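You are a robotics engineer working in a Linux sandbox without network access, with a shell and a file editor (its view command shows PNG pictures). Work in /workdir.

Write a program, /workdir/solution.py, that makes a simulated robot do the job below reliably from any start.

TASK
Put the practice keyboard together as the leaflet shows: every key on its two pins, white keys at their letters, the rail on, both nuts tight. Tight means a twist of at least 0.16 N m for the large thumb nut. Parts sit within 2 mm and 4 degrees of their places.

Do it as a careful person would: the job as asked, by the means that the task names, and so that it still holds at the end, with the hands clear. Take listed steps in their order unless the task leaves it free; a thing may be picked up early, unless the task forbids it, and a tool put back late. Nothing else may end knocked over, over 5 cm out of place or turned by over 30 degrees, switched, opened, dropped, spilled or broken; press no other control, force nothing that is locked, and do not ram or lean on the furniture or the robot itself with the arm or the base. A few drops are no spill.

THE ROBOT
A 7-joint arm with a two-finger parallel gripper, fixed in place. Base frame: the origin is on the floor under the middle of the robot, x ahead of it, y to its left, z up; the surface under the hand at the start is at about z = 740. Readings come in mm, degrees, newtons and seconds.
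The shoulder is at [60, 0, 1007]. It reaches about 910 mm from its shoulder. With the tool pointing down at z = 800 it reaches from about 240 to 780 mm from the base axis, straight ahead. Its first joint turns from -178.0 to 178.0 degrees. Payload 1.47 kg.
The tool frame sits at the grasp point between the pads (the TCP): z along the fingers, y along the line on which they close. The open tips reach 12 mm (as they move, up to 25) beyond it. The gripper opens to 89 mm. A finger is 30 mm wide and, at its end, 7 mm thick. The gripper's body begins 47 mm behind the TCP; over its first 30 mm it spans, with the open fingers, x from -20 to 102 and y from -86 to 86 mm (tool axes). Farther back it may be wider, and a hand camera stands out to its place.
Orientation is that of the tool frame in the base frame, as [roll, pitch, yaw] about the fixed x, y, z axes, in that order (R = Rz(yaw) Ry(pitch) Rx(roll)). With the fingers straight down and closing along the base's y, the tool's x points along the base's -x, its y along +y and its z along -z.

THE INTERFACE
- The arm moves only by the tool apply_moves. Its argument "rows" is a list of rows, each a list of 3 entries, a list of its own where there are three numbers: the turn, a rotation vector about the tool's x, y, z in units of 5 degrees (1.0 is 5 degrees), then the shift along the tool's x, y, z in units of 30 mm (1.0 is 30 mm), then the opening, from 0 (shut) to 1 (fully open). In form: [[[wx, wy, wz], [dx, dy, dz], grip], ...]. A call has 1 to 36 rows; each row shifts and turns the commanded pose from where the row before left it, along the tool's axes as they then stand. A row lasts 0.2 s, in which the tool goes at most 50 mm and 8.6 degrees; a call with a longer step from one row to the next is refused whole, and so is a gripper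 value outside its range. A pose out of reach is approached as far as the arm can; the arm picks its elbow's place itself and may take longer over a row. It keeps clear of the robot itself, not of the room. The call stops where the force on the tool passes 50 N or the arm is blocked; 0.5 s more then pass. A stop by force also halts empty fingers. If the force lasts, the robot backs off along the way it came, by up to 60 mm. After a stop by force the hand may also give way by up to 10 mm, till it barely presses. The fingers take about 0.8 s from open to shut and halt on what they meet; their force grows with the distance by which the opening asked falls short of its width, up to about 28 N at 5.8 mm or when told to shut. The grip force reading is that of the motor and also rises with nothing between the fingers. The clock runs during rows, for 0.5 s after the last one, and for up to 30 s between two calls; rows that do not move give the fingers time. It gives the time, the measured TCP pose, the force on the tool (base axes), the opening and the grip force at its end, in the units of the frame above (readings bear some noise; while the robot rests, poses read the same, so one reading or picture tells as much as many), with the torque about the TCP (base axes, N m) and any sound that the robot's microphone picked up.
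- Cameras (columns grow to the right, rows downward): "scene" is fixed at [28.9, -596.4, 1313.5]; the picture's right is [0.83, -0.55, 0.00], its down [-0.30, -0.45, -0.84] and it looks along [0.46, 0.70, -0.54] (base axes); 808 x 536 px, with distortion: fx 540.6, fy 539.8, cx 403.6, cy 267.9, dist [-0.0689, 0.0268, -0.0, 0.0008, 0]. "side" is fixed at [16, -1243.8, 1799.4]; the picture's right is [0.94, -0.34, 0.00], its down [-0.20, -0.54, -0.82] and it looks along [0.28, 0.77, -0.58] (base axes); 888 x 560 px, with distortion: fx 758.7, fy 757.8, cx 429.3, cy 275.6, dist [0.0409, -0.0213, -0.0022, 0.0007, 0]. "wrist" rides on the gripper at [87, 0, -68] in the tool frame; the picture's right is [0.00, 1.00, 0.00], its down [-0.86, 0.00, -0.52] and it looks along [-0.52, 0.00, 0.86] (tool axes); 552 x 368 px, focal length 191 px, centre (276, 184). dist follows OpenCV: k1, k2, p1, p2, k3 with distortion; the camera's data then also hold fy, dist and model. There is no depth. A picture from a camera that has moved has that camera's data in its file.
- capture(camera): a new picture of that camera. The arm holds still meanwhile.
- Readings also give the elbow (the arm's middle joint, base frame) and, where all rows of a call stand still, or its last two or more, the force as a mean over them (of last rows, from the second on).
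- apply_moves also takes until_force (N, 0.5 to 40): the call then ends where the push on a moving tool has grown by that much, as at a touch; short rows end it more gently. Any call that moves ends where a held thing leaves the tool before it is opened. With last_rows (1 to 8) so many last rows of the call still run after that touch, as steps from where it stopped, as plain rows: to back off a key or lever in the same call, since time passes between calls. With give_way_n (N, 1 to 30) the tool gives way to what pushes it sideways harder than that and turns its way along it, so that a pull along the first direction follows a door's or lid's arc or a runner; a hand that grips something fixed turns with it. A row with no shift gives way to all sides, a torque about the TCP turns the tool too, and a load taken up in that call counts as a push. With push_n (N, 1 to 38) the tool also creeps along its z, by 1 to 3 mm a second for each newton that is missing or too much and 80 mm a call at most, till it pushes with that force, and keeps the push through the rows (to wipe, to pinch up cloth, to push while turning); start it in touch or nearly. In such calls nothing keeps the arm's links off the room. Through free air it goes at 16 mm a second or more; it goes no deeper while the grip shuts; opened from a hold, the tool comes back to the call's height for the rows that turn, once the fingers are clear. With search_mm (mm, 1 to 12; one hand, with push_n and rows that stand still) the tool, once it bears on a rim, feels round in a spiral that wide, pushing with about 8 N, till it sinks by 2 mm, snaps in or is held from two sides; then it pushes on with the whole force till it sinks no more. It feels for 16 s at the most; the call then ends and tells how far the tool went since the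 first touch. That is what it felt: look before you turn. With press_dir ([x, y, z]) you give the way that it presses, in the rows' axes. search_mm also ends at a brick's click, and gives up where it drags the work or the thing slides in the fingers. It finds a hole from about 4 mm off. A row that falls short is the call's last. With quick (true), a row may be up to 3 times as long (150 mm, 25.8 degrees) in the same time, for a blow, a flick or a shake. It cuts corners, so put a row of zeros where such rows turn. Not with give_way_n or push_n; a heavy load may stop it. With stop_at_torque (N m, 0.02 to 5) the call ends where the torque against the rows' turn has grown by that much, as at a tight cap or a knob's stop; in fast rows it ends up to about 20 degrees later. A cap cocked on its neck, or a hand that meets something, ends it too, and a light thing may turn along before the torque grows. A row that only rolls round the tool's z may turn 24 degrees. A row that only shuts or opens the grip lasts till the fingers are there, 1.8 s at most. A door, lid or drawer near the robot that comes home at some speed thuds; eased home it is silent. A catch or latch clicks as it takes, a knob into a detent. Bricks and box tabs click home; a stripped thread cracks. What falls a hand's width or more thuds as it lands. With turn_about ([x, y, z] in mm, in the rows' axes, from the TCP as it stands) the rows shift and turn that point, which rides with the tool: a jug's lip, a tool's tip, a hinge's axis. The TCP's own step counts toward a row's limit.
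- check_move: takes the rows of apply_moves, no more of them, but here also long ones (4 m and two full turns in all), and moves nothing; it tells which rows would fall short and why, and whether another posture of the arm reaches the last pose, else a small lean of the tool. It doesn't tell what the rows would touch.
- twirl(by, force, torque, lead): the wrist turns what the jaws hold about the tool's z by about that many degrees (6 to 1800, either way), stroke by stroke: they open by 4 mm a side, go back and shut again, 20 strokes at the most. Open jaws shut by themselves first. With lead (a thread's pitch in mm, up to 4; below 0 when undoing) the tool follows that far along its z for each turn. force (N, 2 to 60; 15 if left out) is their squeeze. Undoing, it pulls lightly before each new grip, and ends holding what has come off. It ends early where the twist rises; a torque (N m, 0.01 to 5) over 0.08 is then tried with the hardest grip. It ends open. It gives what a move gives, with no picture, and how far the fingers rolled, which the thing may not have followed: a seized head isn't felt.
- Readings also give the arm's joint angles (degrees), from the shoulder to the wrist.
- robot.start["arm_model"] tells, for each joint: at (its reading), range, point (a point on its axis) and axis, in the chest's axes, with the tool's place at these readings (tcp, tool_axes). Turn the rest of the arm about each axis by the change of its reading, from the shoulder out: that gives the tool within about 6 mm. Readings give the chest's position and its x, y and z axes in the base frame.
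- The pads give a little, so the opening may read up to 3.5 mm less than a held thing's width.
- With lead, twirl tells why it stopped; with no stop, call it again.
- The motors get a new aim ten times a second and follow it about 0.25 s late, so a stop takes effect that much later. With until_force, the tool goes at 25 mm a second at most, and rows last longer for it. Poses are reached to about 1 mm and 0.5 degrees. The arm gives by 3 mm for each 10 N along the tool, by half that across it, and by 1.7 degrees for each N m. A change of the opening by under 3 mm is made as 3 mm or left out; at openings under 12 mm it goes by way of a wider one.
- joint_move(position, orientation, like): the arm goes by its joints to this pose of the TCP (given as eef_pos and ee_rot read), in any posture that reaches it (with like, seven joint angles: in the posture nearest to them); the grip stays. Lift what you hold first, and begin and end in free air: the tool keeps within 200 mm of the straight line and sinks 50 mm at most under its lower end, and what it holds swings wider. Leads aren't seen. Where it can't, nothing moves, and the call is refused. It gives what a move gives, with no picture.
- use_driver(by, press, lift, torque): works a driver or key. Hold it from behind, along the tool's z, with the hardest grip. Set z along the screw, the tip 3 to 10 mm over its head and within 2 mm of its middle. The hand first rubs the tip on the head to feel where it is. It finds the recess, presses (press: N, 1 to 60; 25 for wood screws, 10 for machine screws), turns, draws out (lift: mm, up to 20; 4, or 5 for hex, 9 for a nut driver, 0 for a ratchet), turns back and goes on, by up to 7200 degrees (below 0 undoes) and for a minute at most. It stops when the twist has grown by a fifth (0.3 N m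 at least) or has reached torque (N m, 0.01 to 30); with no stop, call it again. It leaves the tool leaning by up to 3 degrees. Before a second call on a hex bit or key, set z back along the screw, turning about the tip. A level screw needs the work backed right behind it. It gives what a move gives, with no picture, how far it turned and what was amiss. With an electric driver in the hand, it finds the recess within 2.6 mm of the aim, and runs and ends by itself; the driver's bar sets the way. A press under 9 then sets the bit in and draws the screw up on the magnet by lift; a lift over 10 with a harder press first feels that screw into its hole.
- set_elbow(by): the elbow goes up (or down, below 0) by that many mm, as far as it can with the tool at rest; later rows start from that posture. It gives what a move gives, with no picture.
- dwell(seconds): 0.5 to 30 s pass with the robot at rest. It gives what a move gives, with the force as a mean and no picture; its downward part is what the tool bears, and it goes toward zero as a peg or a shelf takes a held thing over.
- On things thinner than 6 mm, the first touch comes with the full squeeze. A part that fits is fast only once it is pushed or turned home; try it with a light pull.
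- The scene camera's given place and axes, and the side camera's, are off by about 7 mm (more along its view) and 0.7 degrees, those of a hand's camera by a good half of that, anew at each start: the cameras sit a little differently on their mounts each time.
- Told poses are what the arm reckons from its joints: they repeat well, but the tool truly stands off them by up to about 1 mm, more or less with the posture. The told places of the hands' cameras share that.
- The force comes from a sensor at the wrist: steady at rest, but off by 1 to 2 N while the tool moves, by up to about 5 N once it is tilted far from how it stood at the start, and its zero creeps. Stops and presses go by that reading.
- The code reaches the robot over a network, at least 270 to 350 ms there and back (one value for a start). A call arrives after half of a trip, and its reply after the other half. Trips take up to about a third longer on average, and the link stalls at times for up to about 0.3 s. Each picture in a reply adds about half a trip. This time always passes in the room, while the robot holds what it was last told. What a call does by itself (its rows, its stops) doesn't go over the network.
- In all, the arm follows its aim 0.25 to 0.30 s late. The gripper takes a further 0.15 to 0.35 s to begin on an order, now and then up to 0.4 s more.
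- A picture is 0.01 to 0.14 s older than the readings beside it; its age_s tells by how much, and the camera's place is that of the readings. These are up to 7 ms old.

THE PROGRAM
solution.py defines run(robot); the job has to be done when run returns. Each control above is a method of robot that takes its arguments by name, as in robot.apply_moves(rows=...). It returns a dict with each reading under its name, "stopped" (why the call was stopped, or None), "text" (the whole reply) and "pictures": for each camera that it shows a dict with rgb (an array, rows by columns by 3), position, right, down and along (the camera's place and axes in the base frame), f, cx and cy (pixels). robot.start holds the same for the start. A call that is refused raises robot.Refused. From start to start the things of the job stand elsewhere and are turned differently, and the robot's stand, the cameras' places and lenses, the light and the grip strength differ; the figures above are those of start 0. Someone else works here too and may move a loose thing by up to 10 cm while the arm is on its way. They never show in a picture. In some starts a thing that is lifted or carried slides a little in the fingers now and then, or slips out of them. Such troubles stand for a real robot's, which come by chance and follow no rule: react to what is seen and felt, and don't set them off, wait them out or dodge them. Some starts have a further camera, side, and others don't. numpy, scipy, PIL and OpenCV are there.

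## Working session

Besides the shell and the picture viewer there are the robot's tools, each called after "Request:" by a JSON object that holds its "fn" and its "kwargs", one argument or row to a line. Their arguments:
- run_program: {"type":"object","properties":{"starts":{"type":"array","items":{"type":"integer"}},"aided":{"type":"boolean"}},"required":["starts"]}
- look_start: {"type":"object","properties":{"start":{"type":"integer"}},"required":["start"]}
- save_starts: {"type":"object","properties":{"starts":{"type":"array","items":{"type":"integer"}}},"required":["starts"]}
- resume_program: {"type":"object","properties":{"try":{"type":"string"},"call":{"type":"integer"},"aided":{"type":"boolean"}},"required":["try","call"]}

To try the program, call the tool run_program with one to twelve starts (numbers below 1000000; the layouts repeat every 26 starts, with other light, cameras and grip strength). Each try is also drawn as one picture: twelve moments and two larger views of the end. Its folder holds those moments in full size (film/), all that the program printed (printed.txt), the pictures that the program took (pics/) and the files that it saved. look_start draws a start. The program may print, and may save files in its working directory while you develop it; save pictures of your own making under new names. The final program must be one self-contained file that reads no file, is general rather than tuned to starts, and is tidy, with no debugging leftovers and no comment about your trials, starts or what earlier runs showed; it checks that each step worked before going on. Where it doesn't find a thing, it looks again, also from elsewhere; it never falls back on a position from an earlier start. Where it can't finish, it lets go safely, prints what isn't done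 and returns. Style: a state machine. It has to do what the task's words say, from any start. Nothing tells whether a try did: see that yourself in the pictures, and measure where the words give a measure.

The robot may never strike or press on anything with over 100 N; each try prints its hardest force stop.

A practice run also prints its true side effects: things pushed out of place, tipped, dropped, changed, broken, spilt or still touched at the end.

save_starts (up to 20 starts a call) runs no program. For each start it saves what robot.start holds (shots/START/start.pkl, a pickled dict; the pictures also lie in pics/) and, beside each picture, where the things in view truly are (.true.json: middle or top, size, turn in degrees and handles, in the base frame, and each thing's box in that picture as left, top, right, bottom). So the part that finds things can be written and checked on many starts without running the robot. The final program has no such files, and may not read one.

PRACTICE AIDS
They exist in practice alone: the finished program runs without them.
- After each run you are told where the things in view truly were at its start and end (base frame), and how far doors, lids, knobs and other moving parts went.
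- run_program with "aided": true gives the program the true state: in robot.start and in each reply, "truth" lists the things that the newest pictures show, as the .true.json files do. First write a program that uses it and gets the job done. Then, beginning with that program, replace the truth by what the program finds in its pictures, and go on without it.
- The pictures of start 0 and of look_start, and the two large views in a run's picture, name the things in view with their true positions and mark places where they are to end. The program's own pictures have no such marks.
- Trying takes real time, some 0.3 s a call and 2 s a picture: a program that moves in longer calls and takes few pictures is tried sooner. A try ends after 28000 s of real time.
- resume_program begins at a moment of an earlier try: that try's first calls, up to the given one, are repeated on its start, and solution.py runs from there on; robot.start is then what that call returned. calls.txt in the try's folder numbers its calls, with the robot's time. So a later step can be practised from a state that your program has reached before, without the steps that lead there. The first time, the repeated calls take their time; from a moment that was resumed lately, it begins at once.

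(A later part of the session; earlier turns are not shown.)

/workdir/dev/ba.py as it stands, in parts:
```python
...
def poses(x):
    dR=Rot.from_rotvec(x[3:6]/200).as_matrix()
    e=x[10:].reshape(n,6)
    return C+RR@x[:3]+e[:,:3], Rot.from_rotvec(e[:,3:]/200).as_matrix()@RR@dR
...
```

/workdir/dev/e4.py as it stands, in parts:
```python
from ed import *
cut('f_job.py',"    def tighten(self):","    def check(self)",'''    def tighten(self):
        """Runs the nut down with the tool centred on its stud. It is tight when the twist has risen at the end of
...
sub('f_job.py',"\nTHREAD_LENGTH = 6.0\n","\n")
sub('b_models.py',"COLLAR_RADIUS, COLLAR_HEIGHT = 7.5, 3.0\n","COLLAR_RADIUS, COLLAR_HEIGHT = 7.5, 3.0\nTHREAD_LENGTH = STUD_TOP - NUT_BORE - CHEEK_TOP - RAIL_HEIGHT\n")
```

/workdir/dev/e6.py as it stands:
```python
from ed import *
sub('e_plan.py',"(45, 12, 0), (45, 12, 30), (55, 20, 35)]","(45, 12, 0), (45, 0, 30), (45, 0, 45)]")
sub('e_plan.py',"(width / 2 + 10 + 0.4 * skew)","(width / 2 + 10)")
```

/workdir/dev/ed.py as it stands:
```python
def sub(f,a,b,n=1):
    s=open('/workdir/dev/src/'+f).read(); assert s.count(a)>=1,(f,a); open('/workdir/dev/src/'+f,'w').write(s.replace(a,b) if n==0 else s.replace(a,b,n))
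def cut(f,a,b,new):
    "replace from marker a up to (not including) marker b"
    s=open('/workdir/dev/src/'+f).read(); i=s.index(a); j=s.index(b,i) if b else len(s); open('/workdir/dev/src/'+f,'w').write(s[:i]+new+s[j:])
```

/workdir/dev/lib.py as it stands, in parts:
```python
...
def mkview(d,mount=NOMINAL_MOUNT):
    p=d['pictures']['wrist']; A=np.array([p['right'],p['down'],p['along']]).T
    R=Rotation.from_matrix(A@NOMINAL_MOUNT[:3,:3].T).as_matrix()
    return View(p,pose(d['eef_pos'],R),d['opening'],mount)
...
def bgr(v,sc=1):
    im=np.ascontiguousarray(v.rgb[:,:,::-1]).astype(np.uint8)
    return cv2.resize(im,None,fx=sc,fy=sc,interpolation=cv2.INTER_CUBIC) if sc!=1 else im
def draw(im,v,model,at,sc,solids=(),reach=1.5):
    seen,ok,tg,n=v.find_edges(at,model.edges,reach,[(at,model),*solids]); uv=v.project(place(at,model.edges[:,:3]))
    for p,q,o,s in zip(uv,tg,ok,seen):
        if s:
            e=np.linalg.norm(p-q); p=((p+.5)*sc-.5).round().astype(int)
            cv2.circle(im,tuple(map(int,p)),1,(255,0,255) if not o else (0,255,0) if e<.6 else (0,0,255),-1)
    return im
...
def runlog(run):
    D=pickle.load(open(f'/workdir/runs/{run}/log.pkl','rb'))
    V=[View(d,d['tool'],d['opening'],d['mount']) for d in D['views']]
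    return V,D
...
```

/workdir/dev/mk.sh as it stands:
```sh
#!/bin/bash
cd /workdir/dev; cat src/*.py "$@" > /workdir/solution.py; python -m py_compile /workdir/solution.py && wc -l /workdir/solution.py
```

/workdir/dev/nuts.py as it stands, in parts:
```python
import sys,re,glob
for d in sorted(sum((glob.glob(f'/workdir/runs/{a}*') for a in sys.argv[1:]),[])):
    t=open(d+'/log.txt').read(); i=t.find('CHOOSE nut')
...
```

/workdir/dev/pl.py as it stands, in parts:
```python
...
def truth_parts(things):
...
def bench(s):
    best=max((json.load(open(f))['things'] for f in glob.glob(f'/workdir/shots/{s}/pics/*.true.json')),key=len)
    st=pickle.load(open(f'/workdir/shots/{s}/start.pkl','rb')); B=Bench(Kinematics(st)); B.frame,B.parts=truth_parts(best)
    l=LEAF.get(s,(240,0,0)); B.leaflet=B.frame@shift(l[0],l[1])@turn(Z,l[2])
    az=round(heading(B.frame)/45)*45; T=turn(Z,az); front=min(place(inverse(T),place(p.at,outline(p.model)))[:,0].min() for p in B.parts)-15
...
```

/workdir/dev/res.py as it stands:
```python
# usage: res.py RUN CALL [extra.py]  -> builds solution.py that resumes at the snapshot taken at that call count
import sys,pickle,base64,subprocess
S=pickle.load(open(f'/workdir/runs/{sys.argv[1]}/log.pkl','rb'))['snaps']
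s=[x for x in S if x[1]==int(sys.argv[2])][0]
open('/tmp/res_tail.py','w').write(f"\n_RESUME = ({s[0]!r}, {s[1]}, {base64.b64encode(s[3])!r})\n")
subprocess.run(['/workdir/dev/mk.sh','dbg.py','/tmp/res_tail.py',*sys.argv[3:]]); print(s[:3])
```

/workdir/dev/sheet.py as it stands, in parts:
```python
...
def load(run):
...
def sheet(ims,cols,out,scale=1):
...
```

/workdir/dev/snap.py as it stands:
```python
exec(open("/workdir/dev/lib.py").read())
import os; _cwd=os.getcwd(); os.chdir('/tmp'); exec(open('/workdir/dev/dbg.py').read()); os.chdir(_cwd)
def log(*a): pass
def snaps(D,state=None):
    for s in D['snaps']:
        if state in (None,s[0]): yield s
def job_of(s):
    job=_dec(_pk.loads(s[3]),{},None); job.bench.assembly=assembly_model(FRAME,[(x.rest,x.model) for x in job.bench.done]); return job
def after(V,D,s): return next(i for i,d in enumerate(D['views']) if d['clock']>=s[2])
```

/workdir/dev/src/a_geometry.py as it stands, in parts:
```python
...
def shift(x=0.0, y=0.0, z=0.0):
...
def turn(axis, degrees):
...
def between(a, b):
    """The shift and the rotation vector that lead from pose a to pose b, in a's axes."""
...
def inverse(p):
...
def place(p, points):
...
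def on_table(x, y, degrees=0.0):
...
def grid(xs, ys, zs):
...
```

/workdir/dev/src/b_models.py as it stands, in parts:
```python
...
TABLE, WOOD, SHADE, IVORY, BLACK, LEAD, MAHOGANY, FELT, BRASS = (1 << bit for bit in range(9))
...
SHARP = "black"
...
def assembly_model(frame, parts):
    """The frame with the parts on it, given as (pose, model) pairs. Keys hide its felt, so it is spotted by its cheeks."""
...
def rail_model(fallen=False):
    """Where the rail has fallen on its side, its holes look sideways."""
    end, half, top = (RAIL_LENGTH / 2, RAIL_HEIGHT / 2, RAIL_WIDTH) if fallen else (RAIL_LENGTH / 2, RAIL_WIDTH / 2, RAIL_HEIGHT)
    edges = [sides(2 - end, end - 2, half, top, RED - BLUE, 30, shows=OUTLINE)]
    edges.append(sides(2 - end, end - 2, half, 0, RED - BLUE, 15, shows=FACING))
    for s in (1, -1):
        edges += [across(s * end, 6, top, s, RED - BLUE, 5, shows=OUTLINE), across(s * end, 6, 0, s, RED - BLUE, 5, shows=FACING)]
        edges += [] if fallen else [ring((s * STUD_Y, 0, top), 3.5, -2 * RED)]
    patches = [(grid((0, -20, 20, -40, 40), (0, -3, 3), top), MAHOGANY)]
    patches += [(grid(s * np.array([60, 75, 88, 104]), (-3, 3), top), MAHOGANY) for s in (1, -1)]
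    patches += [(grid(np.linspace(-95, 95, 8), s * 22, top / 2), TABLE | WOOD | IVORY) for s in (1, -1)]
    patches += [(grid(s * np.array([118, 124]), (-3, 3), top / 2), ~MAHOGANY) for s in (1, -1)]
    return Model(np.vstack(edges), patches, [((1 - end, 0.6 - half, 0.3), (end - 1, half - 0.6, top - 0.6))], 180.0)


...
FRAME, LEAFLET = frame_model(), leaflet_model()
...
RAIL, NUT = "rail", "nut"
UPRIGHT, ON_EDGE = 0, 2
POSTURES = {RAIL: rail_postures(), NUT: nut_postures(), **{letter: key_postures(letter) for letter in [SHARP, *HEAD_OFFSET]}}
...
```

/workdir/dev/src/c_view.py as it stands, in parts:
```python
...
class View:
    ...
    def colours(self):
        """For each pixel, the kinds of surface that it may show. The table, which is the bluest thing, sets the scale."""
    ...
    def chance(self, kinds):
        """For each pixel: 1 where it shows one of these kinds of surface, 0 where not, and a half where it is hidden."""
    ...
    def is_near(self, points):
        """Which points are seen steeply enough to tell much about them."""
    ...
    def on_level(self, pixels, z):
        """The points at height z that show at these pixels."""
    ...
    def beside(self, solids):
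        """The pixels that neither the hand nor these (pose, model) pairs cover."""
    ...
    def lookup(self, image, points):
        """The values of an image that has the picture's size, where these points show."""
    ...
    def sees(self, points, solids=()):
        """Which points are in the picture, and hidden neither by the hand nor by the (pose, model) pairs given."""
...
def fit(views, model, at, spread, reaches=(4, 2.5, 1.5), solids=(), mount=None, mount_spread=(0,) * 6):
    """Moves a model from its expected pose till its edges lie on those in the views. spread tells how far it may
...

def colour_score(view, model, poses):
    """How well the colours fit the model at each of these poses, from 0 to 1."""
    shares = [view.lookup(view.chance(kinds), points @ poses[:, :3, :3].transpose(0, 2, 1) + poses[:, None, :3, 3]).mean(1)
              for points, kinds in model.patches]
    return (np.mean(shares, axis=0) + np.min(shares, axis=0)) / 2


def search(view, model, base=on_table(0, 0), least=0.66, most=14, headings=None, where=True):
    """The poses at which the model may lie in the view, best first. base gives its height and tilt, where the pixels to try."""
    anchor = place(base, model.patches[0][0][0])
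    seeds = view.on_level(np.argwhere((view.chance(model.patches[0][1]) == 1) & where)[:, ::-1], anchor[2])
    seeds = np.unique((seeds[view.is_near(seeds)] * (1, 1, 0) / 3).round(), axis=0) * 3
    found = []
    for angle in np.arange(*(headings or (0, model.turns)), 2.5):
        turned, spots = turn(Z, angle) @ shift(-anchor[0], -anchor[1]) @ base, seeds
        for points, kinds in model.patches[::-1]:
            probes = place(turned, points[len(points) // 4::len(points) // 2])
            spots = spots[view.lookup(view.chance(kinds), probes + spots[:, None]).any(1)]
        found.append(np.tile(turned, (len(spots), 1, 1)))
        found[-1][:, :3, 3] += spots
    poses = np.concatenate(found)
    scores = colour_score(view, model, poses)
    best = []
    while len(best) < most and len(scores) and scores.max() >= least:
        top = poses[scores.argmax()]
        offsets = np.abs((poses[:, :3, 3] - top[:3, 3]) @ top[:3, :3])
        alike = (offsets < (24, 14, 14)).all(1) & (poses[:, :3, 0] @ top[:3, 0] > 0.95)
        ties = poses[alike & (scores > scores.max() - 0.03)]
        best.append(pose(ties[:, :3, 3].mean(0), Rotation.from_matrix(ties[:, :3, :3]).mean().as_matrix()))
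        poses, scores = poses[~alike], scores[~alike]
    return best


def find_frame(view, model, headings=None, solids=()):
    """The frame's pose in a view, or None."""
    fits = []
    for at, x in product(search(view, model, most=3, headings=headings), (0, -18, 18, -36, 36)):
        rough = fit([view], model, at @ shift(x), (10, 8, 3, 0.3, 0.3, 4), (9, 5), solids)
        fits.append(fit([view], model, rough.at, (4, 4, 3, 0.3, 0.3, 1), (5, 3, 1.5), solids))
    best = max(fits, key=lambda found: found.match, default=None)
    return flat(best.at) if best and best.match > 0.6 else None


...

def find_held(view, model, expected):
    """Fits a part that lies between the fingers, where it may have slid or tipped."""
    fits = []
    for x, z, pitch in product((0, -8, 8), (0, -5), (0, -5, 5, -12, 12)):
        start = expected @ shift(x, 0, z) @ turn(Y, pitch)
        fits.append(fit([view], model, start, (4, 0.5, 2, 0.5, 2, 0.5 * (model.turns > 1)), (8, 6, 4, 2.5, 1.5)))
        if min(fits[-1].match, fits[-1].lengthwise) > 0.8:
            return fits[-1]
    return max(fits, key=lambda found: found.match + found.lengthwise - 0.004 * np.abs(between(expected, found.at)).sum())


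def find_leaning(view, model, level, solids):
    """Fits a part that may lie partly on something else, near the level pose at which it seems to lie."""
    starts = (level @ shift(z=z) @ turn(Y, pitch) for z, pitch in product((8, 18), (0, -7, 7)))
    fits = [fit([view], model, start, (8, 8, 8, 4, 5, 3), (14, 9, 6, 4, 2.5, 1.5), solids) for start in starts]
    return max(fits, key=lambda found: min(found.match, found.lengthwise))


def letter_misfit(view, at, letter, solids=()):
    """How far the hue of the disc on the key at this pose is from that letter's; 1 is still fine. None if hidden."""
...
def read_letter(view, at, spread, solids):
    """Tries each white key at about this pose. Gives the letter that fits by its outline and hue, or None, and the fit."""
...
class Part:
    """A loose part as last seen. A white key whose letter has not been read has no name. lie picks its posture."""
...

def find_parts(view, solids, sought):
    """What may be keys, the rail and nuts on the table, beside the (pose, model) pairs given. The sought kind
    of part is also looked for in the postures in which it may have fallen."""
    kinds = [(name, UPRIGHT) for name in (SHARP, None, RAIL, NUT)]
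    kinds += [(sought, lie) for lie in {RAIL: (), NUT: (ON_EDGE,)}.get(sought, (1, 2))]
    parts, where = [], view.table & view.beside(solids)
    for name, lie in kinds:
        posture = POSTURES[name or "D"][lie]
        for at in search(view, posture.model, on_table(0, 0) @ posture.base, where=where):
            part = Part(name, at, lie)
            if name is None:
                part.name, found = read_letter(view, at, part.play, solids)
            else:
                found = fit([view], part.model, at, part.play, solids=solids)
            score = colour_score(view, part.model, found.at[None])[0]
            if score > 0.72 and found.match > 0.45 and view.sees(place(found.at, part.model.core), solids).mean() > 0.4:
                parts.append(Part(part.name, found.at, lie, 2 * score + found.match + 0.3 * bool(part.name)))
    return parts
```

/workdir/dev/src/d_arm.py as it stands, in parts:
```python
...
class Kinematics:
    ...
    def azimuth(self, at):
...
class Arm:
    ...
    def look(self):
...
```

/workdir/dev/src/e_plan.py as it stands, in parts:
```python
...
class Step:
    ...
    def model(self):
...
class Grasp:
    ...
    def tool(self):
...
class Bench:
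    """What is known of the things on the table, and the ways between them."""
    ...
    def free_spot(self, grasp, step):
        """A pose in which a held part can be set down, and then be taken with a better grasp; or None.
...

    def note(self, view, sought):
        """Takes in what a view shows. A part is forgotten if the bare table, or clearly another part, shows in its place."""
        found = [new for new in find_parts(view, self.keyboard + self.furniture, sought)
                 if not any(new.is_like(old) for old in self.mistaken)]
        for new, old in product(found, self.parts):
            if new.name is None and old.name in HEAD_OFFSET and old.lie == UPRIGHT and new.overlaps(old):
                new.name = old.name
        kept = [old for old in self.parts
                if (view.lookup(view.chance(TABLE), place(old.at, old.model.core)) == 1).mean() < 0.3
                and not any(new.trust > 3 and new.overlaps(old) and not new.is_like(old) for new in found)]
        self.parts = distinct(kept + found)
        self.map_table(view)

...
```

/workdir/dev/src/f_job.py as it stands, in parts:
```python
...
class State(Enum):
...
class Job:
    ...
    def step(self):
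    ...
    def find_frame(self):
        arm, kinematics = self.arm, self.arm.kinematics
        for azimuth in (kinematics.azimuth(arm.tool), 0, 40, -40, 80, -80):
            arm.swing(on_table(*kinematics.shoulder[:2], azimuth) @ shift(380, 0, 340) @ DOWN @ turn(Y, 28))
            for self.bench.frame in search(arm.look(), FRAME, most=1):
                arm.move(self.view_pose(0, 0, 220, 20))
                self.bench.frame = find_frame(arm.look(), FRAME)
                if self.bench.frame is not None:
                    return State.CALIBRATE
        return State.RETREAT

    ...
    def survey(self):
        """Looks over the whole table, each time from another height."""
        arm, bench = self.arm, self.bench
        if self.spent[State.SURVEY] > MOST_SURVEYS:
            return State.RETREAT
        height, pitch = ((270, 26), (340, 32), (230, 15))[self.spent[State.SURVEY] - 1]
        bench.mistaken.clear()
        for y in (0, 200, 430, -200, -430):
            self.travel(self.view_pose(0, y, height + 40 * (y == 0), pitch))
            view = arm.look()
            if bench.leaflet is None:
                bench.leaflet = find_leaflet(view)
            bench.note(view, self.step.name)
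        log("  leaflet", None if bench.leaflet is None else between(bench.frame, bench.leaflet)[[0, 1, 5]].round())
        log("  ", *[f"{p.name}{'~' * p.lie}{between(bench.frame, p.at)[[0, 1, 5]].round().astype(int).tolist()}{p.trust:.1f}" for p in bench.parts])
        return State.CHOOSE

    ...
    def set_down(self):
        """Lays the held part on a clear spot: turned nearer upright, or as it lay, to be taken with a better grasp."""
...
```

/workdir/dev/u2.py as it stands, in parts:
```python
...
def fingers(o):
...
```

```bash
cd /workdir/dev; cat > t6.py <<'E'
from pl import *
def one(s):
    st=pickle.load(open(f'/workdir/shots/{s}/start.pkl','rb')); v=mkview(st)
    best=max((json.load(open(f))['things'] for f in glob.glob(f'/workdir/shots/{s}/pics/*.true.json')),key=len)
    fr,P=truth_parts(best); out=[]; K=[(fr,assembly_model(FRAME,[]))]
    ff=fit([v],FRAME,fr,(6,6,4,.5,.5,2),(8,5,3,1.5)); corr=ff.at@inverse(fr) if ff.match>.6 else np.eye(4)
    for p in P:
        core=place(p.at,p.model.core)
        if v.sees(core,K).mean()<.9 or not v.is_near(core).all(): continue
        f=fit([v],p.model,corr@p.at,(3,3,1.5,0,0,2*(p.name!=NUT)),(5,3,2,1.5),K)
        if f.match<.6: continue
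        out.append((p.name if p.name in(RAIL,NUT,SHARP) else 'white',colour_score(v,p.model,f.at[None])[0],f.match,[round(float(v.lookup(v.chance(k),place(f.at,q)).mean()),1) for q,k in p.model.patches],
           None if p.name in(RAIL,NUT,SHARP) else (p.name,letter_misfit(v,f.at,p.name,K))))
    if v.sees(place(fr,grid((-130,130),(-96,96),51))).mean()>.7: out.append(('frame',colour_score(v,FRAME,ff.at[None])[0],ff.match,[round(float(v.lookup(v.chance(k),place(ff.at,q)).mean()),1) for q,k in FRAME.patches],None))
    return s,out
if __name__=='__main__':
    S=sorted(int(d.split('/')[-1]) for d in glob.glob('/workdir/shots/*'))
    with Pool(2) as p: R=p.map(one,S)
    c=Counter(o[0] for s,O in R for o in O); print(len(S),c)
    for s,O in R:
        for o in O:
            if o[1]<.72 or (o[4] and o[4][1] and o[4][1]>1): print(s,o[0],round(o[1],2),round(o[2],2),o[3],o[4] or '')
E
python t6.py | head -50
```

```text
46 Counter({'white': 159, 'black': 119, 'nut': 66, 'frame': 42, 'rail': 18})
4 frame 0.67 0.93 [1.0, 1.0, 0.5, 0.8, 0.8] 
6 nut 0.71 1.0 [0.7, 0.7] 
9 frame 0.55 0.97 [1.0, 1.0, 0.8, 0.8, 0.3] 
10 nut 0.69 1.0 [0.7, 0.8] 
11 black 0.7 0.96 [1.0, 0.5, 1.0, 1.0, 1.0] 
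12 black 0.62 0.95 [1.0, 0.5, 1.0, 0.5, 0.7] 
13 white 0.68 0.97 [1.0, 1.0, 0.9, 0.5] ('A', None)
18 black 0.65 1.0 [1.0, 0.4, 1.0, 1.0, 1.0] 
104 frame 0.64 0.87 [0.5, 1.0, 0.7, 0.8, 0.9] 
106 rail 0.7 0.88 [1.0, 0.5, 1.0, 0.8, 1.0, 1.0, 1.0] 
110 black 0.67 0.85 [1.0, 1.0, 1.0, 0.7, 0.5] 
114 frame 0.62 0.85 [1.0, 1.0, 0.9, 0.8, 0.4] 
```

Request:
{"fn": "save_starts", "kwargs": {
  "starts": [120,121,122,123,124,125,126,127,128,129,130,131,132,133,134,135,136,137,138,139]
}}

```text
shots/120: start.pkl, pics/000_scene.true.json, pics/000_wrist.true.json, pics/000_side.true.json
shots/121: start.pkl, pics/000_scene.true.json, pics/000_wrist.true.json, pics/000_side.true.json
shots/122: start.pkl, pics/000_scene.true.json, pics/000_wrist.true.json, pics/000_side.true.json
shots/123: start.pkl, pics/000_scene.true.json, pics/000_wrist.true.json, pics/000_side.true.json
shots/124: start.pkl, pics/000_scene.true.json, pics/000_wrist.true.json, pics/000_side.true.json
shots/125: start.pkl, pics/000_scene.true.json, pics/000_wrist.true.json, pics/000_side.true.json
shots/126: start.pkl, pics/000_scene.true.json, pics/000_wrist.true.json, pics/000_side.true.json
shots/127: start.pkl, pics/000_scene.true.json, pics/000_wrist.true.json, pics/000_side.true.json
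shots/128: start.pkl, pics/000_scene.true.json, pics/000_wrist.true.json, pics/000_side.true.json
shots/129: start.pkl, pics/000_scene.true.json, pics/000_wrist.true.json, pics/000_side.true.json
shots/130: start.pkl, pics/000_scene.true.json, pics/000_wrist.true.json, pics/000_side.true.json
shots/131: start.pkl, pics/000_scene.true.json, pics/000_wrist.true.json, pics/000_side.true.json
shots/132: start.pkl, pics/000_scene.true.json, pics/000_wrist.true.json, pics/000_side.true.json
shots/133: start.pkl, pics/000_scene.true.json, pics/000_wrist.true.json, pics/000_side.true.json
shots/134: start.pkl, pics/000_scene.true.json, pics/000_wrist.true.json, pics/000_side.true.json
shots/135: start.pkl, pics/000_scene.true.json, pics/000_wrist.true.json, pics/000_side.true.json
shots/136: start.pkl, pics/000_scene.true.json, pics/000_wrist.true.json, pics/000_side.true.json
shots/137: start.pkl, pics/000_scene.true.json, pics/000_wrist.true.json, pics/000_side.true.json
shots/138: start.pkl, pics/000_scene.true.json, pics/000_wrist.true.json, pics/000_side.true.json
shots/139: start.pkl, pics/000_scene.true.json, pics/000_wrist.true.json, pics/000_side.true.json
```

Request:
{"fn": "save_starts", "kwargs": {
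  "starts": [140,141,142,143,144,145,146,147,148,149,150,151,152,153,154,155,156,157,158,159]
}}

```text
shots/140: start.pkl, pics/000_scene.true.json, pics/000_wrist.true.json, pics/000_side.true.json
shots/141: start.pkl, pics/000_scene.true.json, pics/000_wrist.true.json, pics/000_side.true.json
shots/142: start.pkl, pics/000_scene.true.json, pics/000_wrist.true.json, pics/000_side.true.json
shots/143: start.pkl, pics/000_scene.true.json, pics/000_wrist.true.json, pics/000_side.true.json
shots/144: start.pkl, pics/000_scene.true.json, pics/000_wrist.true.json, pics/000_side.true.json
shots/145: start.pkl, pics/000_scene.true.json, pics/000_wrist.true.json, pics/000_side.true.json
shots/146: start.pkl, pics/000_scene.true.json, pics/000_wrist.true.json, pics/000_side.true.json
shots/147: start.pkl, pics/000_scene.true.json, pics/000_wrist.true.json, pics/000_side.true.json
shots/148: start.pkl, pics/000_scene.true.json, pics/000_wrist.true.json, pics/000_side.true.json
shots/149: start.pkl, pics/000_scene.true.json, pics/000_wrist.true.json, pics/000_side.true.json
shots/150: start.pkl, pics/000_scene.true.json, pics/000_wrist.true.json, pics/000_side.true.json
shots/151: start.pkl, pics/000_scene.true.json, pics/000_wrist.true.json, pics/000_side.true.json
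shots/152: start.pkl, pics/000_scene.true.json, pics/000_wrist.true.json, pics/000_side.true.json
shots/153: start.pkl, pics/000_scene.true.json, pics/000_wrist.true.json, pics/000_side.true.json
shots/154: start.pkl, pics/000_scene.true.json, pics/000_wrist.true.json, pics/000_side.true.json
shots/155: start.pkl, pics/000_scene.true.json, pics/000_wrist.true.json, pics/000_side.true.json
shots/156: start.pkl, pics/000_scene.true.json, pics/000_wrist.true.json, pics/000_side.true.json
shots/157: start.pkl, pics/000_scene.true.json, pics/000_wrist.true.json, pics/000_side.true.json
shots/158: start.pkl, pics/000_scene.true.json, pics/000_wrist.true.json, pics/000_side.true.json
shots/159: start.pkl, pics/000_scene.true.json, pics/000_wrist.true.json, pics/000_side.true.json
```

Request:
{"fn": "save_starts", "kwargs": {
  "starts": [160,161,162,163,164,165,166,167,168,169,170,171,172,173,174,175,176,177,178,179]
}}

```text
shots/160: start.pkl, pics/000_scene.true.json, pics/000_wrist.true.json, pics/000_side.true.json
shots/161: start.pkl, pics/000_scene.true.json, pics/000_wrist.true.json, pics/000_side.true.json
shots/162: start.pkl, pics/000_scene.true.json, pics/000_wrist.true.json, pics/000_side.true.json
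shots/163: start.pkl, pics/000_scene.true.json, pics/000_wrist.true.json, pics/000_side.true.json
shots/164: start.pkl, pics/000_scene.true.json, pics/000_wrist.true.json, pics/000_side.true.json
shots/165: start.pkl, pics/000_scene.true.json, pics/000_wrist.true.json, pics/000_side.true.json
shots/166: start.pkl, pics/000_scene.true.json, pics/000_wrist.true.json, pics/000_side.true.json
shots/167: start.pkl, pics/000_scene.true.json, pics/000_wrist.true.json, pics/000_side.true.json
shots/168: start.pkl, pics/000_scene.true.json, pics/000_wrist.true.json, pics/000_side.true.json
shots/169: start.pkl, pics/000_scene.true.json, pics/000_wrist.true.json, pics/000_side.true.json
shots/170: start.pkl, pics/000_scene.true.json, pics/000_wrist.true.json, pics/000_side.true.json
shots/171: start.pkl, pics/000_scene.true.json, pics/000_wrist.true.json, pics/000_side.true.json
shots/172: start.pkl, pics/000_scene.true.json, pics/000_wrist.true.json, pics/000_side.true.json
shots/173: start.pkl, pics/000_scene.true.json, pics/000_wrist.true.json, pics/000_side.true.json
shots/174: start.pkl, pics/000_scene.true.json, pics/000_wrist.true.json, pics/000_side.true.json
shots/175: start.pkl, pics/000_scene.true.json, pics/000_wrist.true.json, pics/000_side.true.json
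shots/176: start.pkl, pics/000_scene.true.json, pics/000_wrist.true.json, pics/000_side.true.json
shots/177: start.pkl, pics/000_scene.true.json, pics/000_wrist.true.json, pics/000_side.true.json
shots/178: start.pkl, pics/000_scene.true.json, pics/000_wrist.true.json, pics/000_side.true.json
shots/179: start.pkl, pics/000_scene.true.json, pics/000_wrist.true.json, pics/000_side.true.json
```

Request:
{"fn": "save_starts", "kwargs": {
  "starts": [180,181,182,183,184,185,186,187,188,189,190,191,192,193,194,195,196,197,198,199]
}}

```text
shots/180: start.pkl, pics/000_scene.true.json, pics/000_wrist.true.json, pics/000_side.true.json
shots/181: start.pkl, pics/000_scene.true.json, pics/000_wrist.true.json, pics/000_side.true.json
shots/182: start.pkl, pics/000_scene.true.json, pics/000_wrist.true.json, pics/000_side.true.json
shots/183: start.pkl, pics/000_scene.true.json, pics/000_wrist.true.json, pics/000_side.true.json
shots/184: start.pkl, pics/000_scene.true.json, pics/000_wrist.true.json, pics/000_side.true.json
shots/185: start.pkl, pics/000_scene.true.json, pics/000_wrist.true.json, pics/000_side.true.json
shots/186: start.pkl, pics/000_scene.true.json, pics/000_wrist.true.json, pics/000_side.true.json
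shots/187: start.pkl, pics/000_scene.true.json, pics/000_wrist.true.json, pics/000_side.true.json
shots/188: start.pkl, pics/000_scene.true.json, pics/000_wrist.true.json, pics/000_side.true.json
shots/189: start.pkl, pics/000_scene.true.json, pics/000_wrist.true.json, pics/000_side.true.json
shots/190: start.pkl, pics/000_scene.true.json, pics/000_wrist.true.json, pics/000_side.true.json
shots/191: start.pkl, pics/000_scene.true.json, pics/000_wrist.true.json, pics/000_side.true.json
shots/192: start.pkl, pics/000_scene.true.json, pics/000_wrist.true.json, pics/000_side.true.json
shots/193: start.pkl, pics/000_scene.true.json, pics/000_wrist.true.json, pics/000_side.true.json
shots/194: start.pkl, pics/000_scene.true.json, pics/000_wrist.true.json, pics/000_side.true.json
shots/195: start.pkl, pics/000_scene.true.json, pics/000_wrist.true.json, pics/000_side.true.json
shots/196: start.pkl, pics/000_scene.true.json, pics/000_wrist.true.json, pics/000_side.true.json
shots/197: start.pkl, pics/000_scene.true.json, pics/000_wrist.true.json, pics/000_side.true.json
shots/198: start.pkl, pics/000_scene.true.json, pics/000_wrist.true.json, pics/000_side.true.json
shots/199: start.pkl, pics/000_scene.true.json, pics/000_wrist.true.json, pics/000_side.true.json
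```

```bash
cd /workdir/dev; sed -i 's/o\[1\]<.72/o[1]<.62/' t6.py; python t6.py | head -50
```

```text
126 Counter({'white': 433, 'black': 330, 'nut': 183, 'frame': 112, 'rail': 62})
9 frame 0.55 0.97 [1.0, 1.0, 0.8, 0.8, 0.3] 
12 black 0.62 0.95 [1.0, 0.5, 1.0, 0.5, 0.7] 
114 frame 0.62 0.85 [1.0, 1.0, 0.9, 0.8, 0.4] 
128 black 0.55 0.9 [1.0, 1.0, 1.0, 0.5, 0.3] 
141 white 0.38 0.84 [0.6, 0.1, 1.0, 1.0] ('F', np.float64(0.07970870286226273))
150 white 0.57 0.81 [0.3, 1.0, 1.0, 1.0] ('A', np.float64(0.08149337768554688))
170 rail 0.57 0.94 [1.0, 1.0, 1.0, 0.2, 1.0, 1.0, 1.0] 
180 black 0.5 0.71 [1.0, 1.0, 0.2, 1.0, 1.0] 
190 black 0.58 0.92 [1.0, 1.0, 1.0, 0.8, 0.3] 
198 frame 0.55 0.54 [0.7, 0.6, 1.0, 0.7, 0.4] 
```

```bash
cd /workdir/dev; cat > e7.py <<'E'
from ed import *
cut('c_view.py',"def colour_score","    poses = np.concatenate(found)",'''def colour_score(view, model, poses, spare=0):
    """How well the colours fit the model at each of these poses, from 0 to 1. The spare worst patches don't count."""
    shares = [view.lookup(view.chance(kinds), points @ poses[:, :3, :3].transpose(0, 2, 1) + poses[:, None, :3, 3]).mean(1)
              for points, kinds in model.patches]
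    shares = np.sort(shares, axis=0)[spare:]
    return (shares.mean(0) + shares[0]) / 2


def search(view, model, base=on_table(0, 0), least=0.66, most=14, headings=None, where=True, lenient=False):
    """The poses at which the model may lie in the view, best first. base gives its height and tilt, where the
    pixels to try. A lenient search allows for a patch that glare or shadow has spoilt."""
    anchor, spare = place(base, model.patches[0][0][0]), int(lenient and len(model.patches) > 3)
    seeds = view.on_level(np.argwhere((view.chance(model.patches[0][1]) == 1) & where)[:, ::-1], anchor[2])
    seeds = np.unique((seeds[view.is_near(seeds)] * (1, 1, 0) / 3).round(), axis=0) * 3
    found = []
    for angle in np.arange(*(headings or (0, model.turns)), 2.5):
        turned, spots, misses = turn(Z, angle) @ shift(-anchor[0], -anchor[1]) @ base, seeds, np.zeros(len(seeds))
        for points, kinds in model.patches[::-1]:
            probes = place(turned, points[len(points) // 4::len(points) // 2])
            misses += ~view.lookup(view.chance(kinds), probes + spots[:, None]).any(1)
            spots, misses = spots[misses <= spare], misses[misses <= spare]
        found.append(np.tile(turned, (len(spots), 1, 1)))
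        found[-1][:, :3, 3] += spots
''')
sub('c_view.py',"    scores = colour_score(view, model, poses)\n","    scores = colour_score(view, model, poses, spare)\n")
sub('c_view.py','def find_frame(view, model, headings=None, solids=()):','def find_frame(view, model, headings=None, solids=(), lenient=False):')
sub('c_view.py',"most=3, headings=headings), (0,","most=3, headings=headings, lenient=lenient), (0,")
cut('c_view.py',"def find_parts",None,'''def find_parts(view, solids, sought, lenient):
    """What may be keys, the rail and nuts on the table, beside the (pose, model) pairs given. The sought kind
    of part is also looked for in the postures in which it may have fallen. Where the search is lenient, edges
    that fit well make up for odd colours."""
    kinds = [(name, UPRIGHT) for name in (SHARP, None, RAIL, NUT)]
    kinds += [(sought, lie) for lie in {RAIL: (), NUT: (ON_EDGE,)}.get(sought, (1, 2))]
    parts, where = [], view.table & view.beside(solids)
    for name, lie in kinds:
        posture = POSTURES[name or "D"][lie]
        for at in search(view, posture.model, on_table(0, 0) @ posture.base, where=where, lenient=lenient):
            part = Part(name, at, lie)
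            if name is None:
                part.name, found = read_letter(view, at, part.play, solids)
            else:
                found = fit([view], part.model, at, part.play, solids=solids)
            score = colour_score(view, part.model, found.at[None])[0]
            likely = (score > 0.72 and found.match > 0.45) or (lenient and found.match > 0.8)
            if likely and view.sees(place(found.at, part.model.core), solids).mean() > 0.4:
                parts.append(Part(part.name, found.at, lie, 2 * score + found.match + 0.3 * bool(part.name)))
    return parts
''')
sub('e_plan.py',"    def note(self, view, sought):","    def note(self, view, sought, lenient=False):")
sub('e_plan.py',"self.keyboard + self.furniture, sought)","self.keyboard + self.furniture, sought, lenient)")
sub('f_job.py',"            bench.note(view, self.step.name)\n","            bench.note(view, self.step.name, lenient=self.spent[State.SURVEY] > 1)\n")
sub('f_job.py',"        for azimuth in (kinematics.azimuth(arm.tool), 0, 40, -40, 80, -80):","        for lenient, azimuth in product((False, True), (kinematics.azimuth(arm.tool), 0, 40, -40, 80, -80)):")
sub('f_job.py',"search(arm.look(), FRAME, most=1):","search(arm.look(), FRAME, most=1, lenient=lenient):")
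sub('f_job.py',"find_frame(arm.look(), FRAME)\n","find_frame(arm.look(), FRAME, lenient=lenient)\n")
sub('b_models.py',"s * 22, top / 2), TABLE | WOOD | IVORY)","s * 22, top / 2), ~MAHOGANY)")
E
python e7.py; cat > t7.py <<'E'
exec(open('snap.py').read())
import time
from multiprocessing import Pool
def one(r):
    V,D=runlog(r); s=[x for x in D['snaps'] if x[0]=='SURVEY'][0]; s2=[x for x in D['snaps'] if x[0]=='CHOOSE'][0]; i=after(V,D,s)+1; out=[]
    i=[k for k,d in enumerate(D['views']) if s[2]<d['clock']<=s2[2]]
    for len_,sought in ((False,SHARP),(True,'D'),(True,NUT)):
        b=job_of(s2).bench; b.parts=[]; t=time.time()
        for k in i: b.note(V[k],sought,len_)
        c=Counter((p.name or '?')+'~'*p.lie for p in b.parts); want=Counter({SHARP:5,RAIL:1,NUT:2,**{l:1 for l in 'CDEFGAB'}})
        out.append(f'{time.time()-t:.0f}s +{dict(c-want)} -{dict(want-c)}')
    return r+' '+' | '.join(out).replace("+{} ","").replace("-{}","")
if __name__=='__main__':
    with Pool(2) as p:
        for r in p.imap(one,[d.split('/')[-1] for a in sys.argv[1:] for d in sorted(glob.glob(f'/workdir/runs/{a}*'))]): print(r,flush=True)
E
time python t7.py 039 032
```

```text
039_start27 8s  | 15s  | 18s 
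039_start28 9s  | 16s  | 17s 
039_start29 9s -{'rail': 1} | 15s  | 19s 
039_start30 7s  | 13s  | 17s 
039_start31 8s  | 15s  | 18s 
039_start37 8s  | 15s  | 19s +{'nut~~': 1} -{'nut': 1}
039_start38 10s  | 18s  | 19s 
039_start43 10s  | 18s  | 19s 
039_start46 8s -{'rail': 1} | 15s  | 19s 
039_start47 9s  | 17s  | 18s 
039_start48 10s  | 17s  | 19s 
039_start51 9s  | 15s  | 18s 
032_start0 8s  | 15s  | 17s +{'nut~~': 1} -{'nut': 1}
032_start10 8s  | 15s  | 19s 
032_start15 10s  | 18s  | 19s 
032_start17 9s  | 17s  | 18s 
032_start18 9s  | 14s  | 17s 
032_start19 10s  | 17s  | 19s 
032_start20 8s -{'rail': 1} | 14s  | 17s 
032_start21 9s  | 18s  | 17s 
032_start22 11s  | 18s  | 17s 
032_start23 9s  | 17s  | 18s 
032_start24 9s  | 15s  | 16s 
032_start25 8s  | 14s  | 14s 
real	8m37.335s
user	15m58.089s
sys	0m39.601s
```

```bash
cd /workdir/dev; grep -E "PUT_ON|  insert|  search|  hand|  cal" ../runs/039_start46/log.txt | sed 's/  */ /g; s/\[ /[/g' | awk '/cal/{print} /hand/{h=$2" "$3" "$4" "$6} /PUT_ON/{printf "\n%s %s hand %s", $1,$4,h} /insert/{printf " ins %s %s %s",$2,$3,$4} /search/{printf " srch %s %s %s",$2,$3,$4}'; echo; grep -h "  cal" ../runs/039*/log.txt | sed 's/  */ /g' | cut -c1-70
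```

```text
 cal 0.85 0.82 [-1.32 3.97 14.63 -0.3 0.26 -0.05] [442.76 273.21 740. ] 46.11072765958671

#38 black hand [0.23 0.1 0.22 -0.43 ins [-0.31 -0.04 -0.21
#55 black hand [-0.03 0.11 0.19 -0.14 ins [-0.18 0.09 -0.06
#72 black hand [-0.82 0.09 -1.72 2.11 ins [-0.29 -0.09 0.37
#89 black hand [0.15 0.04 0.11 -0.22 ins [-0.09 0.35 0.08
#106 black hand [0.32 0.1 0.24 -0.4 ins [-0.11 0.19 0.35
#123 C hand [-1.97 0.08 -1.68 0.45 ins [0.63 -0.04 19.37 srch [-2.31 -0.44 -3.65
#143 D hand [-1.38 0.08 -0.78 0.47 ins [-0.68 0.26 18.2 srch [-3.99 0.35 -2.57
#149 D hand [-1.15 0.02 -0.76 1.5 ins [0.91 -0.17 19.16 srch [-2.31 0.44 -3.56
#167 E hand [-0.82 0.01 -0.41 0.25 ins [-0.72 0.35 0.06
#184 F hand [-2.91 0.12 -2.34 0.74 ins [0.96 -0.26 14.65 srch [-2.71 0.03 -6.65
#202 G hand [-1.54 0.16 -1.22 0.32 ins [0.94 0.24 20.92 srch [-1.12 -0.22 -2.64
#220 A hand [-1.75 0.07 -1.32 0.4 ins [0.48 -0. 20.69 srch [-1.75 -0.19 -2.36
#238 B hand [-1.59 0.12 -1.3 0.42 ins [1.08 0.14 20.29 srch [-1.67 -0.04 -2.75
#300 rail hand [-0.23 0.08 -0.75 0.12 ins [-0.65 -0.17 1.31
#317 nut hand [0.21 0.01 0.37 0.96 ins [0.12 -0.15 5.63 srch [0.18 -0.4 0.14
#338 nut hand [-0.03 0.03 0.11 1.46 ins [-0.3 0.34 0.56
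 cal 0.88 0.88 [-0.68 -4.93 1.14 0.23 -0.17 0.46] [ 310.22 -287.47 740
 cal 0.89 0.89 [ 1.69 3.16 0.12 0.16 0.03 -0.26] [359.01 449.41 740. ]
 cal 0.86 0.86 [ 1.34 -1.53 -3.71 0.19 -0.26 -0.15] [320.19 344. 740. 
 cal 0.88 0.87 [ 3.31 -1.59 -8.67 -0.01 -0.43 -0.16] [323.42 414.64 74
 cal 0.9 0.9 [ 2.15 0.52 -0.72 -0.04 0.18 0.06] [453.11 343.17 740. ] 
 cal 0.87 0.87 [-3.39 0.62 -1.77 0.36 -0.01 0.41] [410.79 382.4 740. ]
 cal 0.83 0.81 [ 1.94 1.44 5.41 0.23 -0.2 0.45] [377.42 347.35 740. ] 
 cal 0.87 0.86 [-1.66 2.67 2.25 0.37 -0.23 0.08] [457.05 75.69 740. ] 
 cal 0.85 0.82 [-1.32 3.97 14.63 -0.3 0.26 -0.05] [442.76 273.21 740. 
 cal 0.88 0.89 [ 1.09 -0.91 -2.33 0.06 -0.02 0.12] [470.25 127.81 740.
 cal 0.87 0.9 [-2.43 -0.62 7. -0.01 0.1 0.4 ] [405.46 344.05 740. ] 45
 cal 0.88 0.87 [ 3.74 0.23 2.72 0.06 0.04 -0.19] [425.27 68.9 740. ] -
```

```bash
cd /workdir/dev; cat > t8.py <<'E'
exec(open('snap.py').read())
ims=[]
for r,call in (('039_start46',122),('039_start47',None)):
    V,D=runlog(r); s=[x for x in D['snaps'] if x[0]=='ALIGN'][5]; job=job_of(s); v=V[after(V,D,s)]; m=job.step.model
    e=v.tool@inverse(job.grasp.hold); f=find_held(v,m,e); print(r,between(e,f.at),f.match,f.lengthwise,v.focal)
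    for sp in ((4,.5,.3,.5,2,.5),(4,.5,.3,.5,.3,.5)):
        g=fit([v],m,e,sp,(8,6,4,2.5,1.5)); print('  ',between(e,g.at),round(g.match,2),round(g.lengthwise,2))
    im=draw(bgr(v,3),v,m,f.at,3); ims.append(np.ascontiguousarray(im[:,600:1060]))
sheet(ims,2,'/workdir/v/a.png')
E
python t8.py; for d in ../runs/039*; do echo -n "$(basename $d) "; grep -A3 "ALIGN" $d/log.txt | awk '/ALIGN/{n=$4} /  hand/{gsub(/[\[\]]/," "); if(n=="black"){b+=$2;bz+=$4;nb++} else if(length(n)==1){w+=$2;wz+=$4;nw++}} END{printf "black %.1f %.1f white %.1f %.1f\n",b/nb,bz/nb,w/nw,wz/nw}'; done
```

```text
039_start46 [-1.97  0.08 -1.68 -0.06  0.45  0.16] 0.9111111111111111 0.7894736842105263 191.3
   [-0.28  0.07 -0.22 -0.08  0.06  0.15] 0.91 1.0
   [-0.28  0.07 -0.2  -0.07  0.05  0.15] 0.91 1.0
039_start47 [-0.18  0.02  0.1   0.02  0.15 -0.01] 0.9856115107913669 1.0 191.3
   [-0.2   0.02  0.07  0.02  0.16 -0.01] 0.99 1.0
   [-0.19  0.02  0.09  0.01  0.13 -0.01] 0.99 1.0
039_start27 black -0.0 0.2 white 0.0 0.2
039_start28 black 0.2 0.4 white 0.0 0.4
039_start29 black 0.3 0.8 white -0.0 0.0
039_start30 black 0.3 0.3 white -0.0 0.2
039_start31 black -0.2 -0.1 white -0.1 -0.2
039_start37 black 0.1 0.3 white -0.0 0.4
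039_start38 black -0.0 -0.1 white -0.1 0.3
039_start43 black 0.2 0.4 white 0.1 0.6
039_start46 black -0.0 -0.2 white -1.6 -1.2
039_start47 black -0.1 0.2 white 0.0 0.3
039_start48 black -0.1 0.1 white 0.0 0.4
039_start51 black 0.0 0.2 white -0.0 0.3
```

View /workdir/v/a.png

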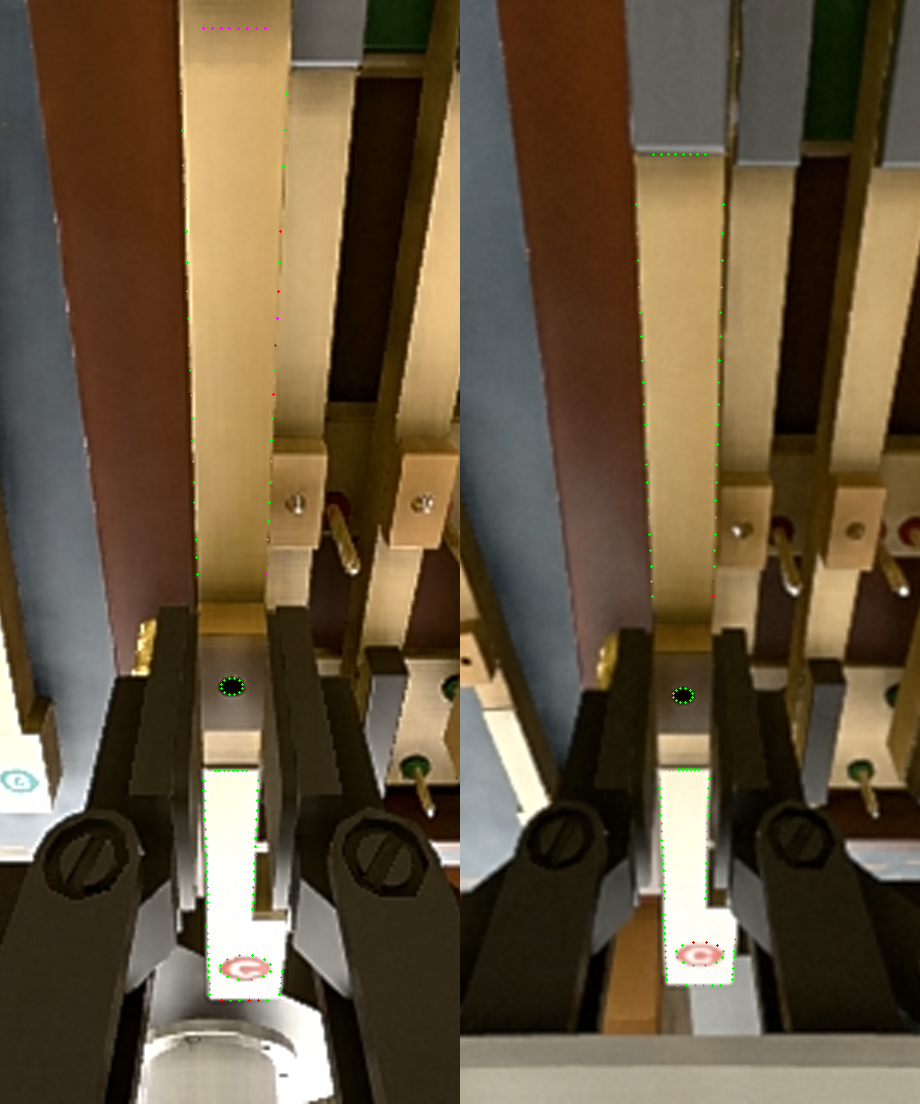

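```bash
cd /workdir/dev; cat > e8.py <<'E'
from ed import *
cut('c_view.py',"def find_held","def find_leaning",'''def find_held(view, model, expected):
    """Fits a part that lies between the fingers. It may have slid or tipped; of two fits as good, the nearer one counts."""
    def merit(found):
        return found.match + found.lengthwise - 0.004 * np.abs(between(expected, found.at)).sum()

    fits = []
    for x, z, pitch in product((0, -8, 8), (0, -5), (0, -5, 5, -12, 12)):
        fits += [fit([view], model, expected @ shift(x, 0, z) @ turn(Y, pitch),
                     (4, 0.5, sink, 0.5, 2, 0.5 * (model.turns > 1)), (8, 6, 4, 2.5, 1.5)) for sink in (0.3, 2)]
        best = max(fits, key=merit)
        if min(best.match, best.lengthwise) > 0.8:
            break
    return best


''')
E
python e8.py; cat > t9.py <<'E'
exec(open('snap.py').read())
import re
from multiprocessing import Pool
def one(r):
    V,D=runlog(r); t=open(f'/workdir/runs/{r}/log.txt').read(); out=[]
    for s in snaps(D,'ALIGN'):
        m=re.search(rf'#{s[1]} \d+s ALIGN.*?hand \[([^\]]*)\] (\S+) (\S+).*?insert \[([^\]]*)\]',t,re.S)
        if not m: continue
        job=job_of(s); v=V[after(V,D,s)]; e=v.tool@inverse(job.grasp.hold); f=find_held(v,job.step.model,e)
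        old=np.array(m[1].split(),float); new=between(e,f.at)
        if np.abs(old-new)[[0,2]].max()>.6 or abs(old[2])>1.2: out.append(f'{r} {job.step.name} old {old[[0,2,4]]} {m[2]} {m[3]} new {new[[0,2,4]]} {f.match:.2f} {f.lengthwise:.2f} ins {m[4].split()[2]}')
    return out
if __name__=='__main__':
    with Pool(2) as p:
        for o in p.imap(one,[d.split('/')[-1] for a in sys.argv[1:] for d in sorted(glob.glob(f'/workdir/runs/{a}*'))]):
            for l in o: print(re.sub(' +',' ',l))
E
python t9.py 039 032
```

```text
039_start27 rail old [ 0.38 -1.55 0.85] 0.65 0.81 new [-0.14 -0. -0.22] 0.67 0.85 ins 0.37
039_start27 nut old [-0.8 -0.51 0.36] 1.0 1.0 new [-0.2 -0.03 0.02] 1.00 1.00 ins -0.08
039_start29 black old [ 0.41 0.98 -0.26] 0.85 0.88 new [-0.04 0.36 0.22] 0.87 1.00 ins 0.07
039_start29 rail old [ 0.28 -1.46 0.92] 0.7 0.73 new [ 0.28 -1.46 0.92] 0.70 0.73 ins 0.15
039_start31 B old [-0.43 -2.23 1.3 ] 0.94 1.0 new [-0.43 -2.23 1.3 ] 0.94 1.00 ins -0.55
039_start31 rail old [ 0.07 0.05 -0. ] 0.8 0.86 new [-0.02 0.69 -0.42] 0.77 0.90 ins -0.14
039_start46 black old [-0.82 -1.72 2.11] 0.88 1.0 new [-0.82 -1.72 2.11] 0.88 1.00 ins 0.37
039_start46 C old [-1.97 -1.68 0.45] 0.91 0.79 new [-0.28 -0.22 0.06] 0.91 1.00 ins 19.37
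039_start46 D old [-1.38 -0.78 0.47] 0.9 0.79 new [-0.02 0.4 0.06] 0.89 0.93 ins 18.2
039_start46 F old [-2.91 -2.34 0.74] 0.84 0.79 new [-0.41 -0.15 0.18] 0.85 1.00 ins 14.65
039_start46 G old [-1.54 -1.22 0.32] 0.88 0.76 new [-0.42 -0.24 0.07] 0.88 0.97 ins 20.92
039_start46 A old [-1.75 -1.32 0.4 ] 0.91 0.79 new [-0.6 -0.27 0.14] 0.93 1.00 ins 20.69
039_start46 B old [-1.59 -1.3 0.42] 0.82 0.68 new [-0.35 -0.2 0.14] 0.87 0.87 ins 20.29
039_start46 rail old [-0.23 -0.75 0.12] 0.79 0.87 new [-0.62 -0.11 -0.33] 0.80 0.87 ins 1.31
039_start47 black old [-0.82 -1.22 2.19] 0.93 1.0 new [-0.82 -1.22 2.19] 0.93 1.00 ins 0.28
039_start48 black old [-1.14 -1.67 3.31] 0.81 1.0 new [-1.14 -1.67 3.31] 0.81 1.00 ins 0.19
032_start0 rail old [ 0.01 1.01 -0.5 ] 0.79 1.0 new [0.08 0.04 0.11] 0.80 1.00 ins 0.77
032_start15 G old [-0.74 -2.07 1.96] 0.92 0.97 new [-0.74 -2.07 1.96] 0.92 0.97 ins -0.09
032_start19 D old [-0.49 -1.86 1.2 ] 0.93 1.0 new [-0.49 -1.86 1.2 ] 0.93 1.00 ins -0.07
032_start20 B old [-0.96 -2.59 2.16] 0.97 1.0 new [-0.96 -2.59 2.16] 0.97 1.00 ins 0.3
032_start20 rail old [ 0.01 0.06 -0.09] 0.75 0.95 new [-0.04 0.67 -0.45] 0.80 1.00 ins 0.25
032_start21 C old [-0.42 -3.31 1.78] 0.96 0.95 new [-0.42 -3.31 1.78] 0.96 0.95 ins -0.4
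032_start23 D old [-0.95 -3.51 2.23] 0.96 1.0 new [-0.95 -3.51 2.23] 0.96 1.00 ins 0.18
```

```bash
cd /workdir/dev; cat > x7.py <<'E'


def experiment(job):
    arm, bench = job.arm, job.bench
    todo = job.todo
    def until(state, stop):
        while state is not stop and state is not State.END:
            job.spent[state] += 1
            state = getattr(job, state.name.lower())()
        return state
    def finish(state):
        n = len(job.todo)
        while len(job.todo) == n and state is not State.END:
            job.spent[state] += 1
            state = getattr(job, state.name.lower())()
        return state
    state = State.CARRY
    for roll in (42, -42):
        state = until(state, State.CARRY)
        g = job.grasp; g.turning = turn(X, roll); spot = bench.free_spot(g, job.step); log('TOPPLE', roll, spot is None)
        state = finish(job.set_down())
    state = until(state, State.CARRY)
    log('FAKE FRAME'); true = bench.frame; bench.frame = bench.frame @ shift(-25, 14) @ turn(Z, 4)
    state = finish(state); log(between(true, bench.frame))
    state = until(state, State.CHECK)
    log('FAKE CHECK'); real = bench.is_seated; n = [0]
    def fake(self, v, s, real=Bench.is_seated):
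        n[0] += 1
        return real(self, v, s) and n[0] > 2
    Bench.is_seated = fake
    state = finish(state)
E
python story.py 039_start51 0 45 60 | tail -5; python story.py 039_start51 262 300 60 | grep CHECK
```

```text
#37 81s ALIGN black p13 hand [0.01 -0.14 0.21 0.07 -0.18 -0.
#38 81s PUT_ON black over [-0.2 0.5 34.1 0.2 -0.0 -0.1] <tou
#42 95s CHECK black p14 frame [-0.03 -0.27 0.02 0.03 -0.04 -
#45 98s CHOOSE black grasp 0.0 0 [3. 0. -42.4 0. 0. 0.] [-36
#45 98s APPROACH black p15 confirm 0:100/100/96 [-1.2 -1.1 -
#267 647s CHECK nut p66 frame [0.31 0.45 0.9 0.13 0. -0.1] 0
#287 833s CHECK nut p70 frame [-0.01 0.34 0.85 0.03 0.03 -0.
```

```bash
cd /workdir/dev; C=$(python story.py 039_start51 0 45 60 | grep CARRY | head -1 | sed 's/#\([0-9]*\).*/\1/'); echo $C; python res.py 039_start51 $C x7.py
```

```text
36
1655 /workdir/solution.py
('CARRY', 36, 76.9)
```

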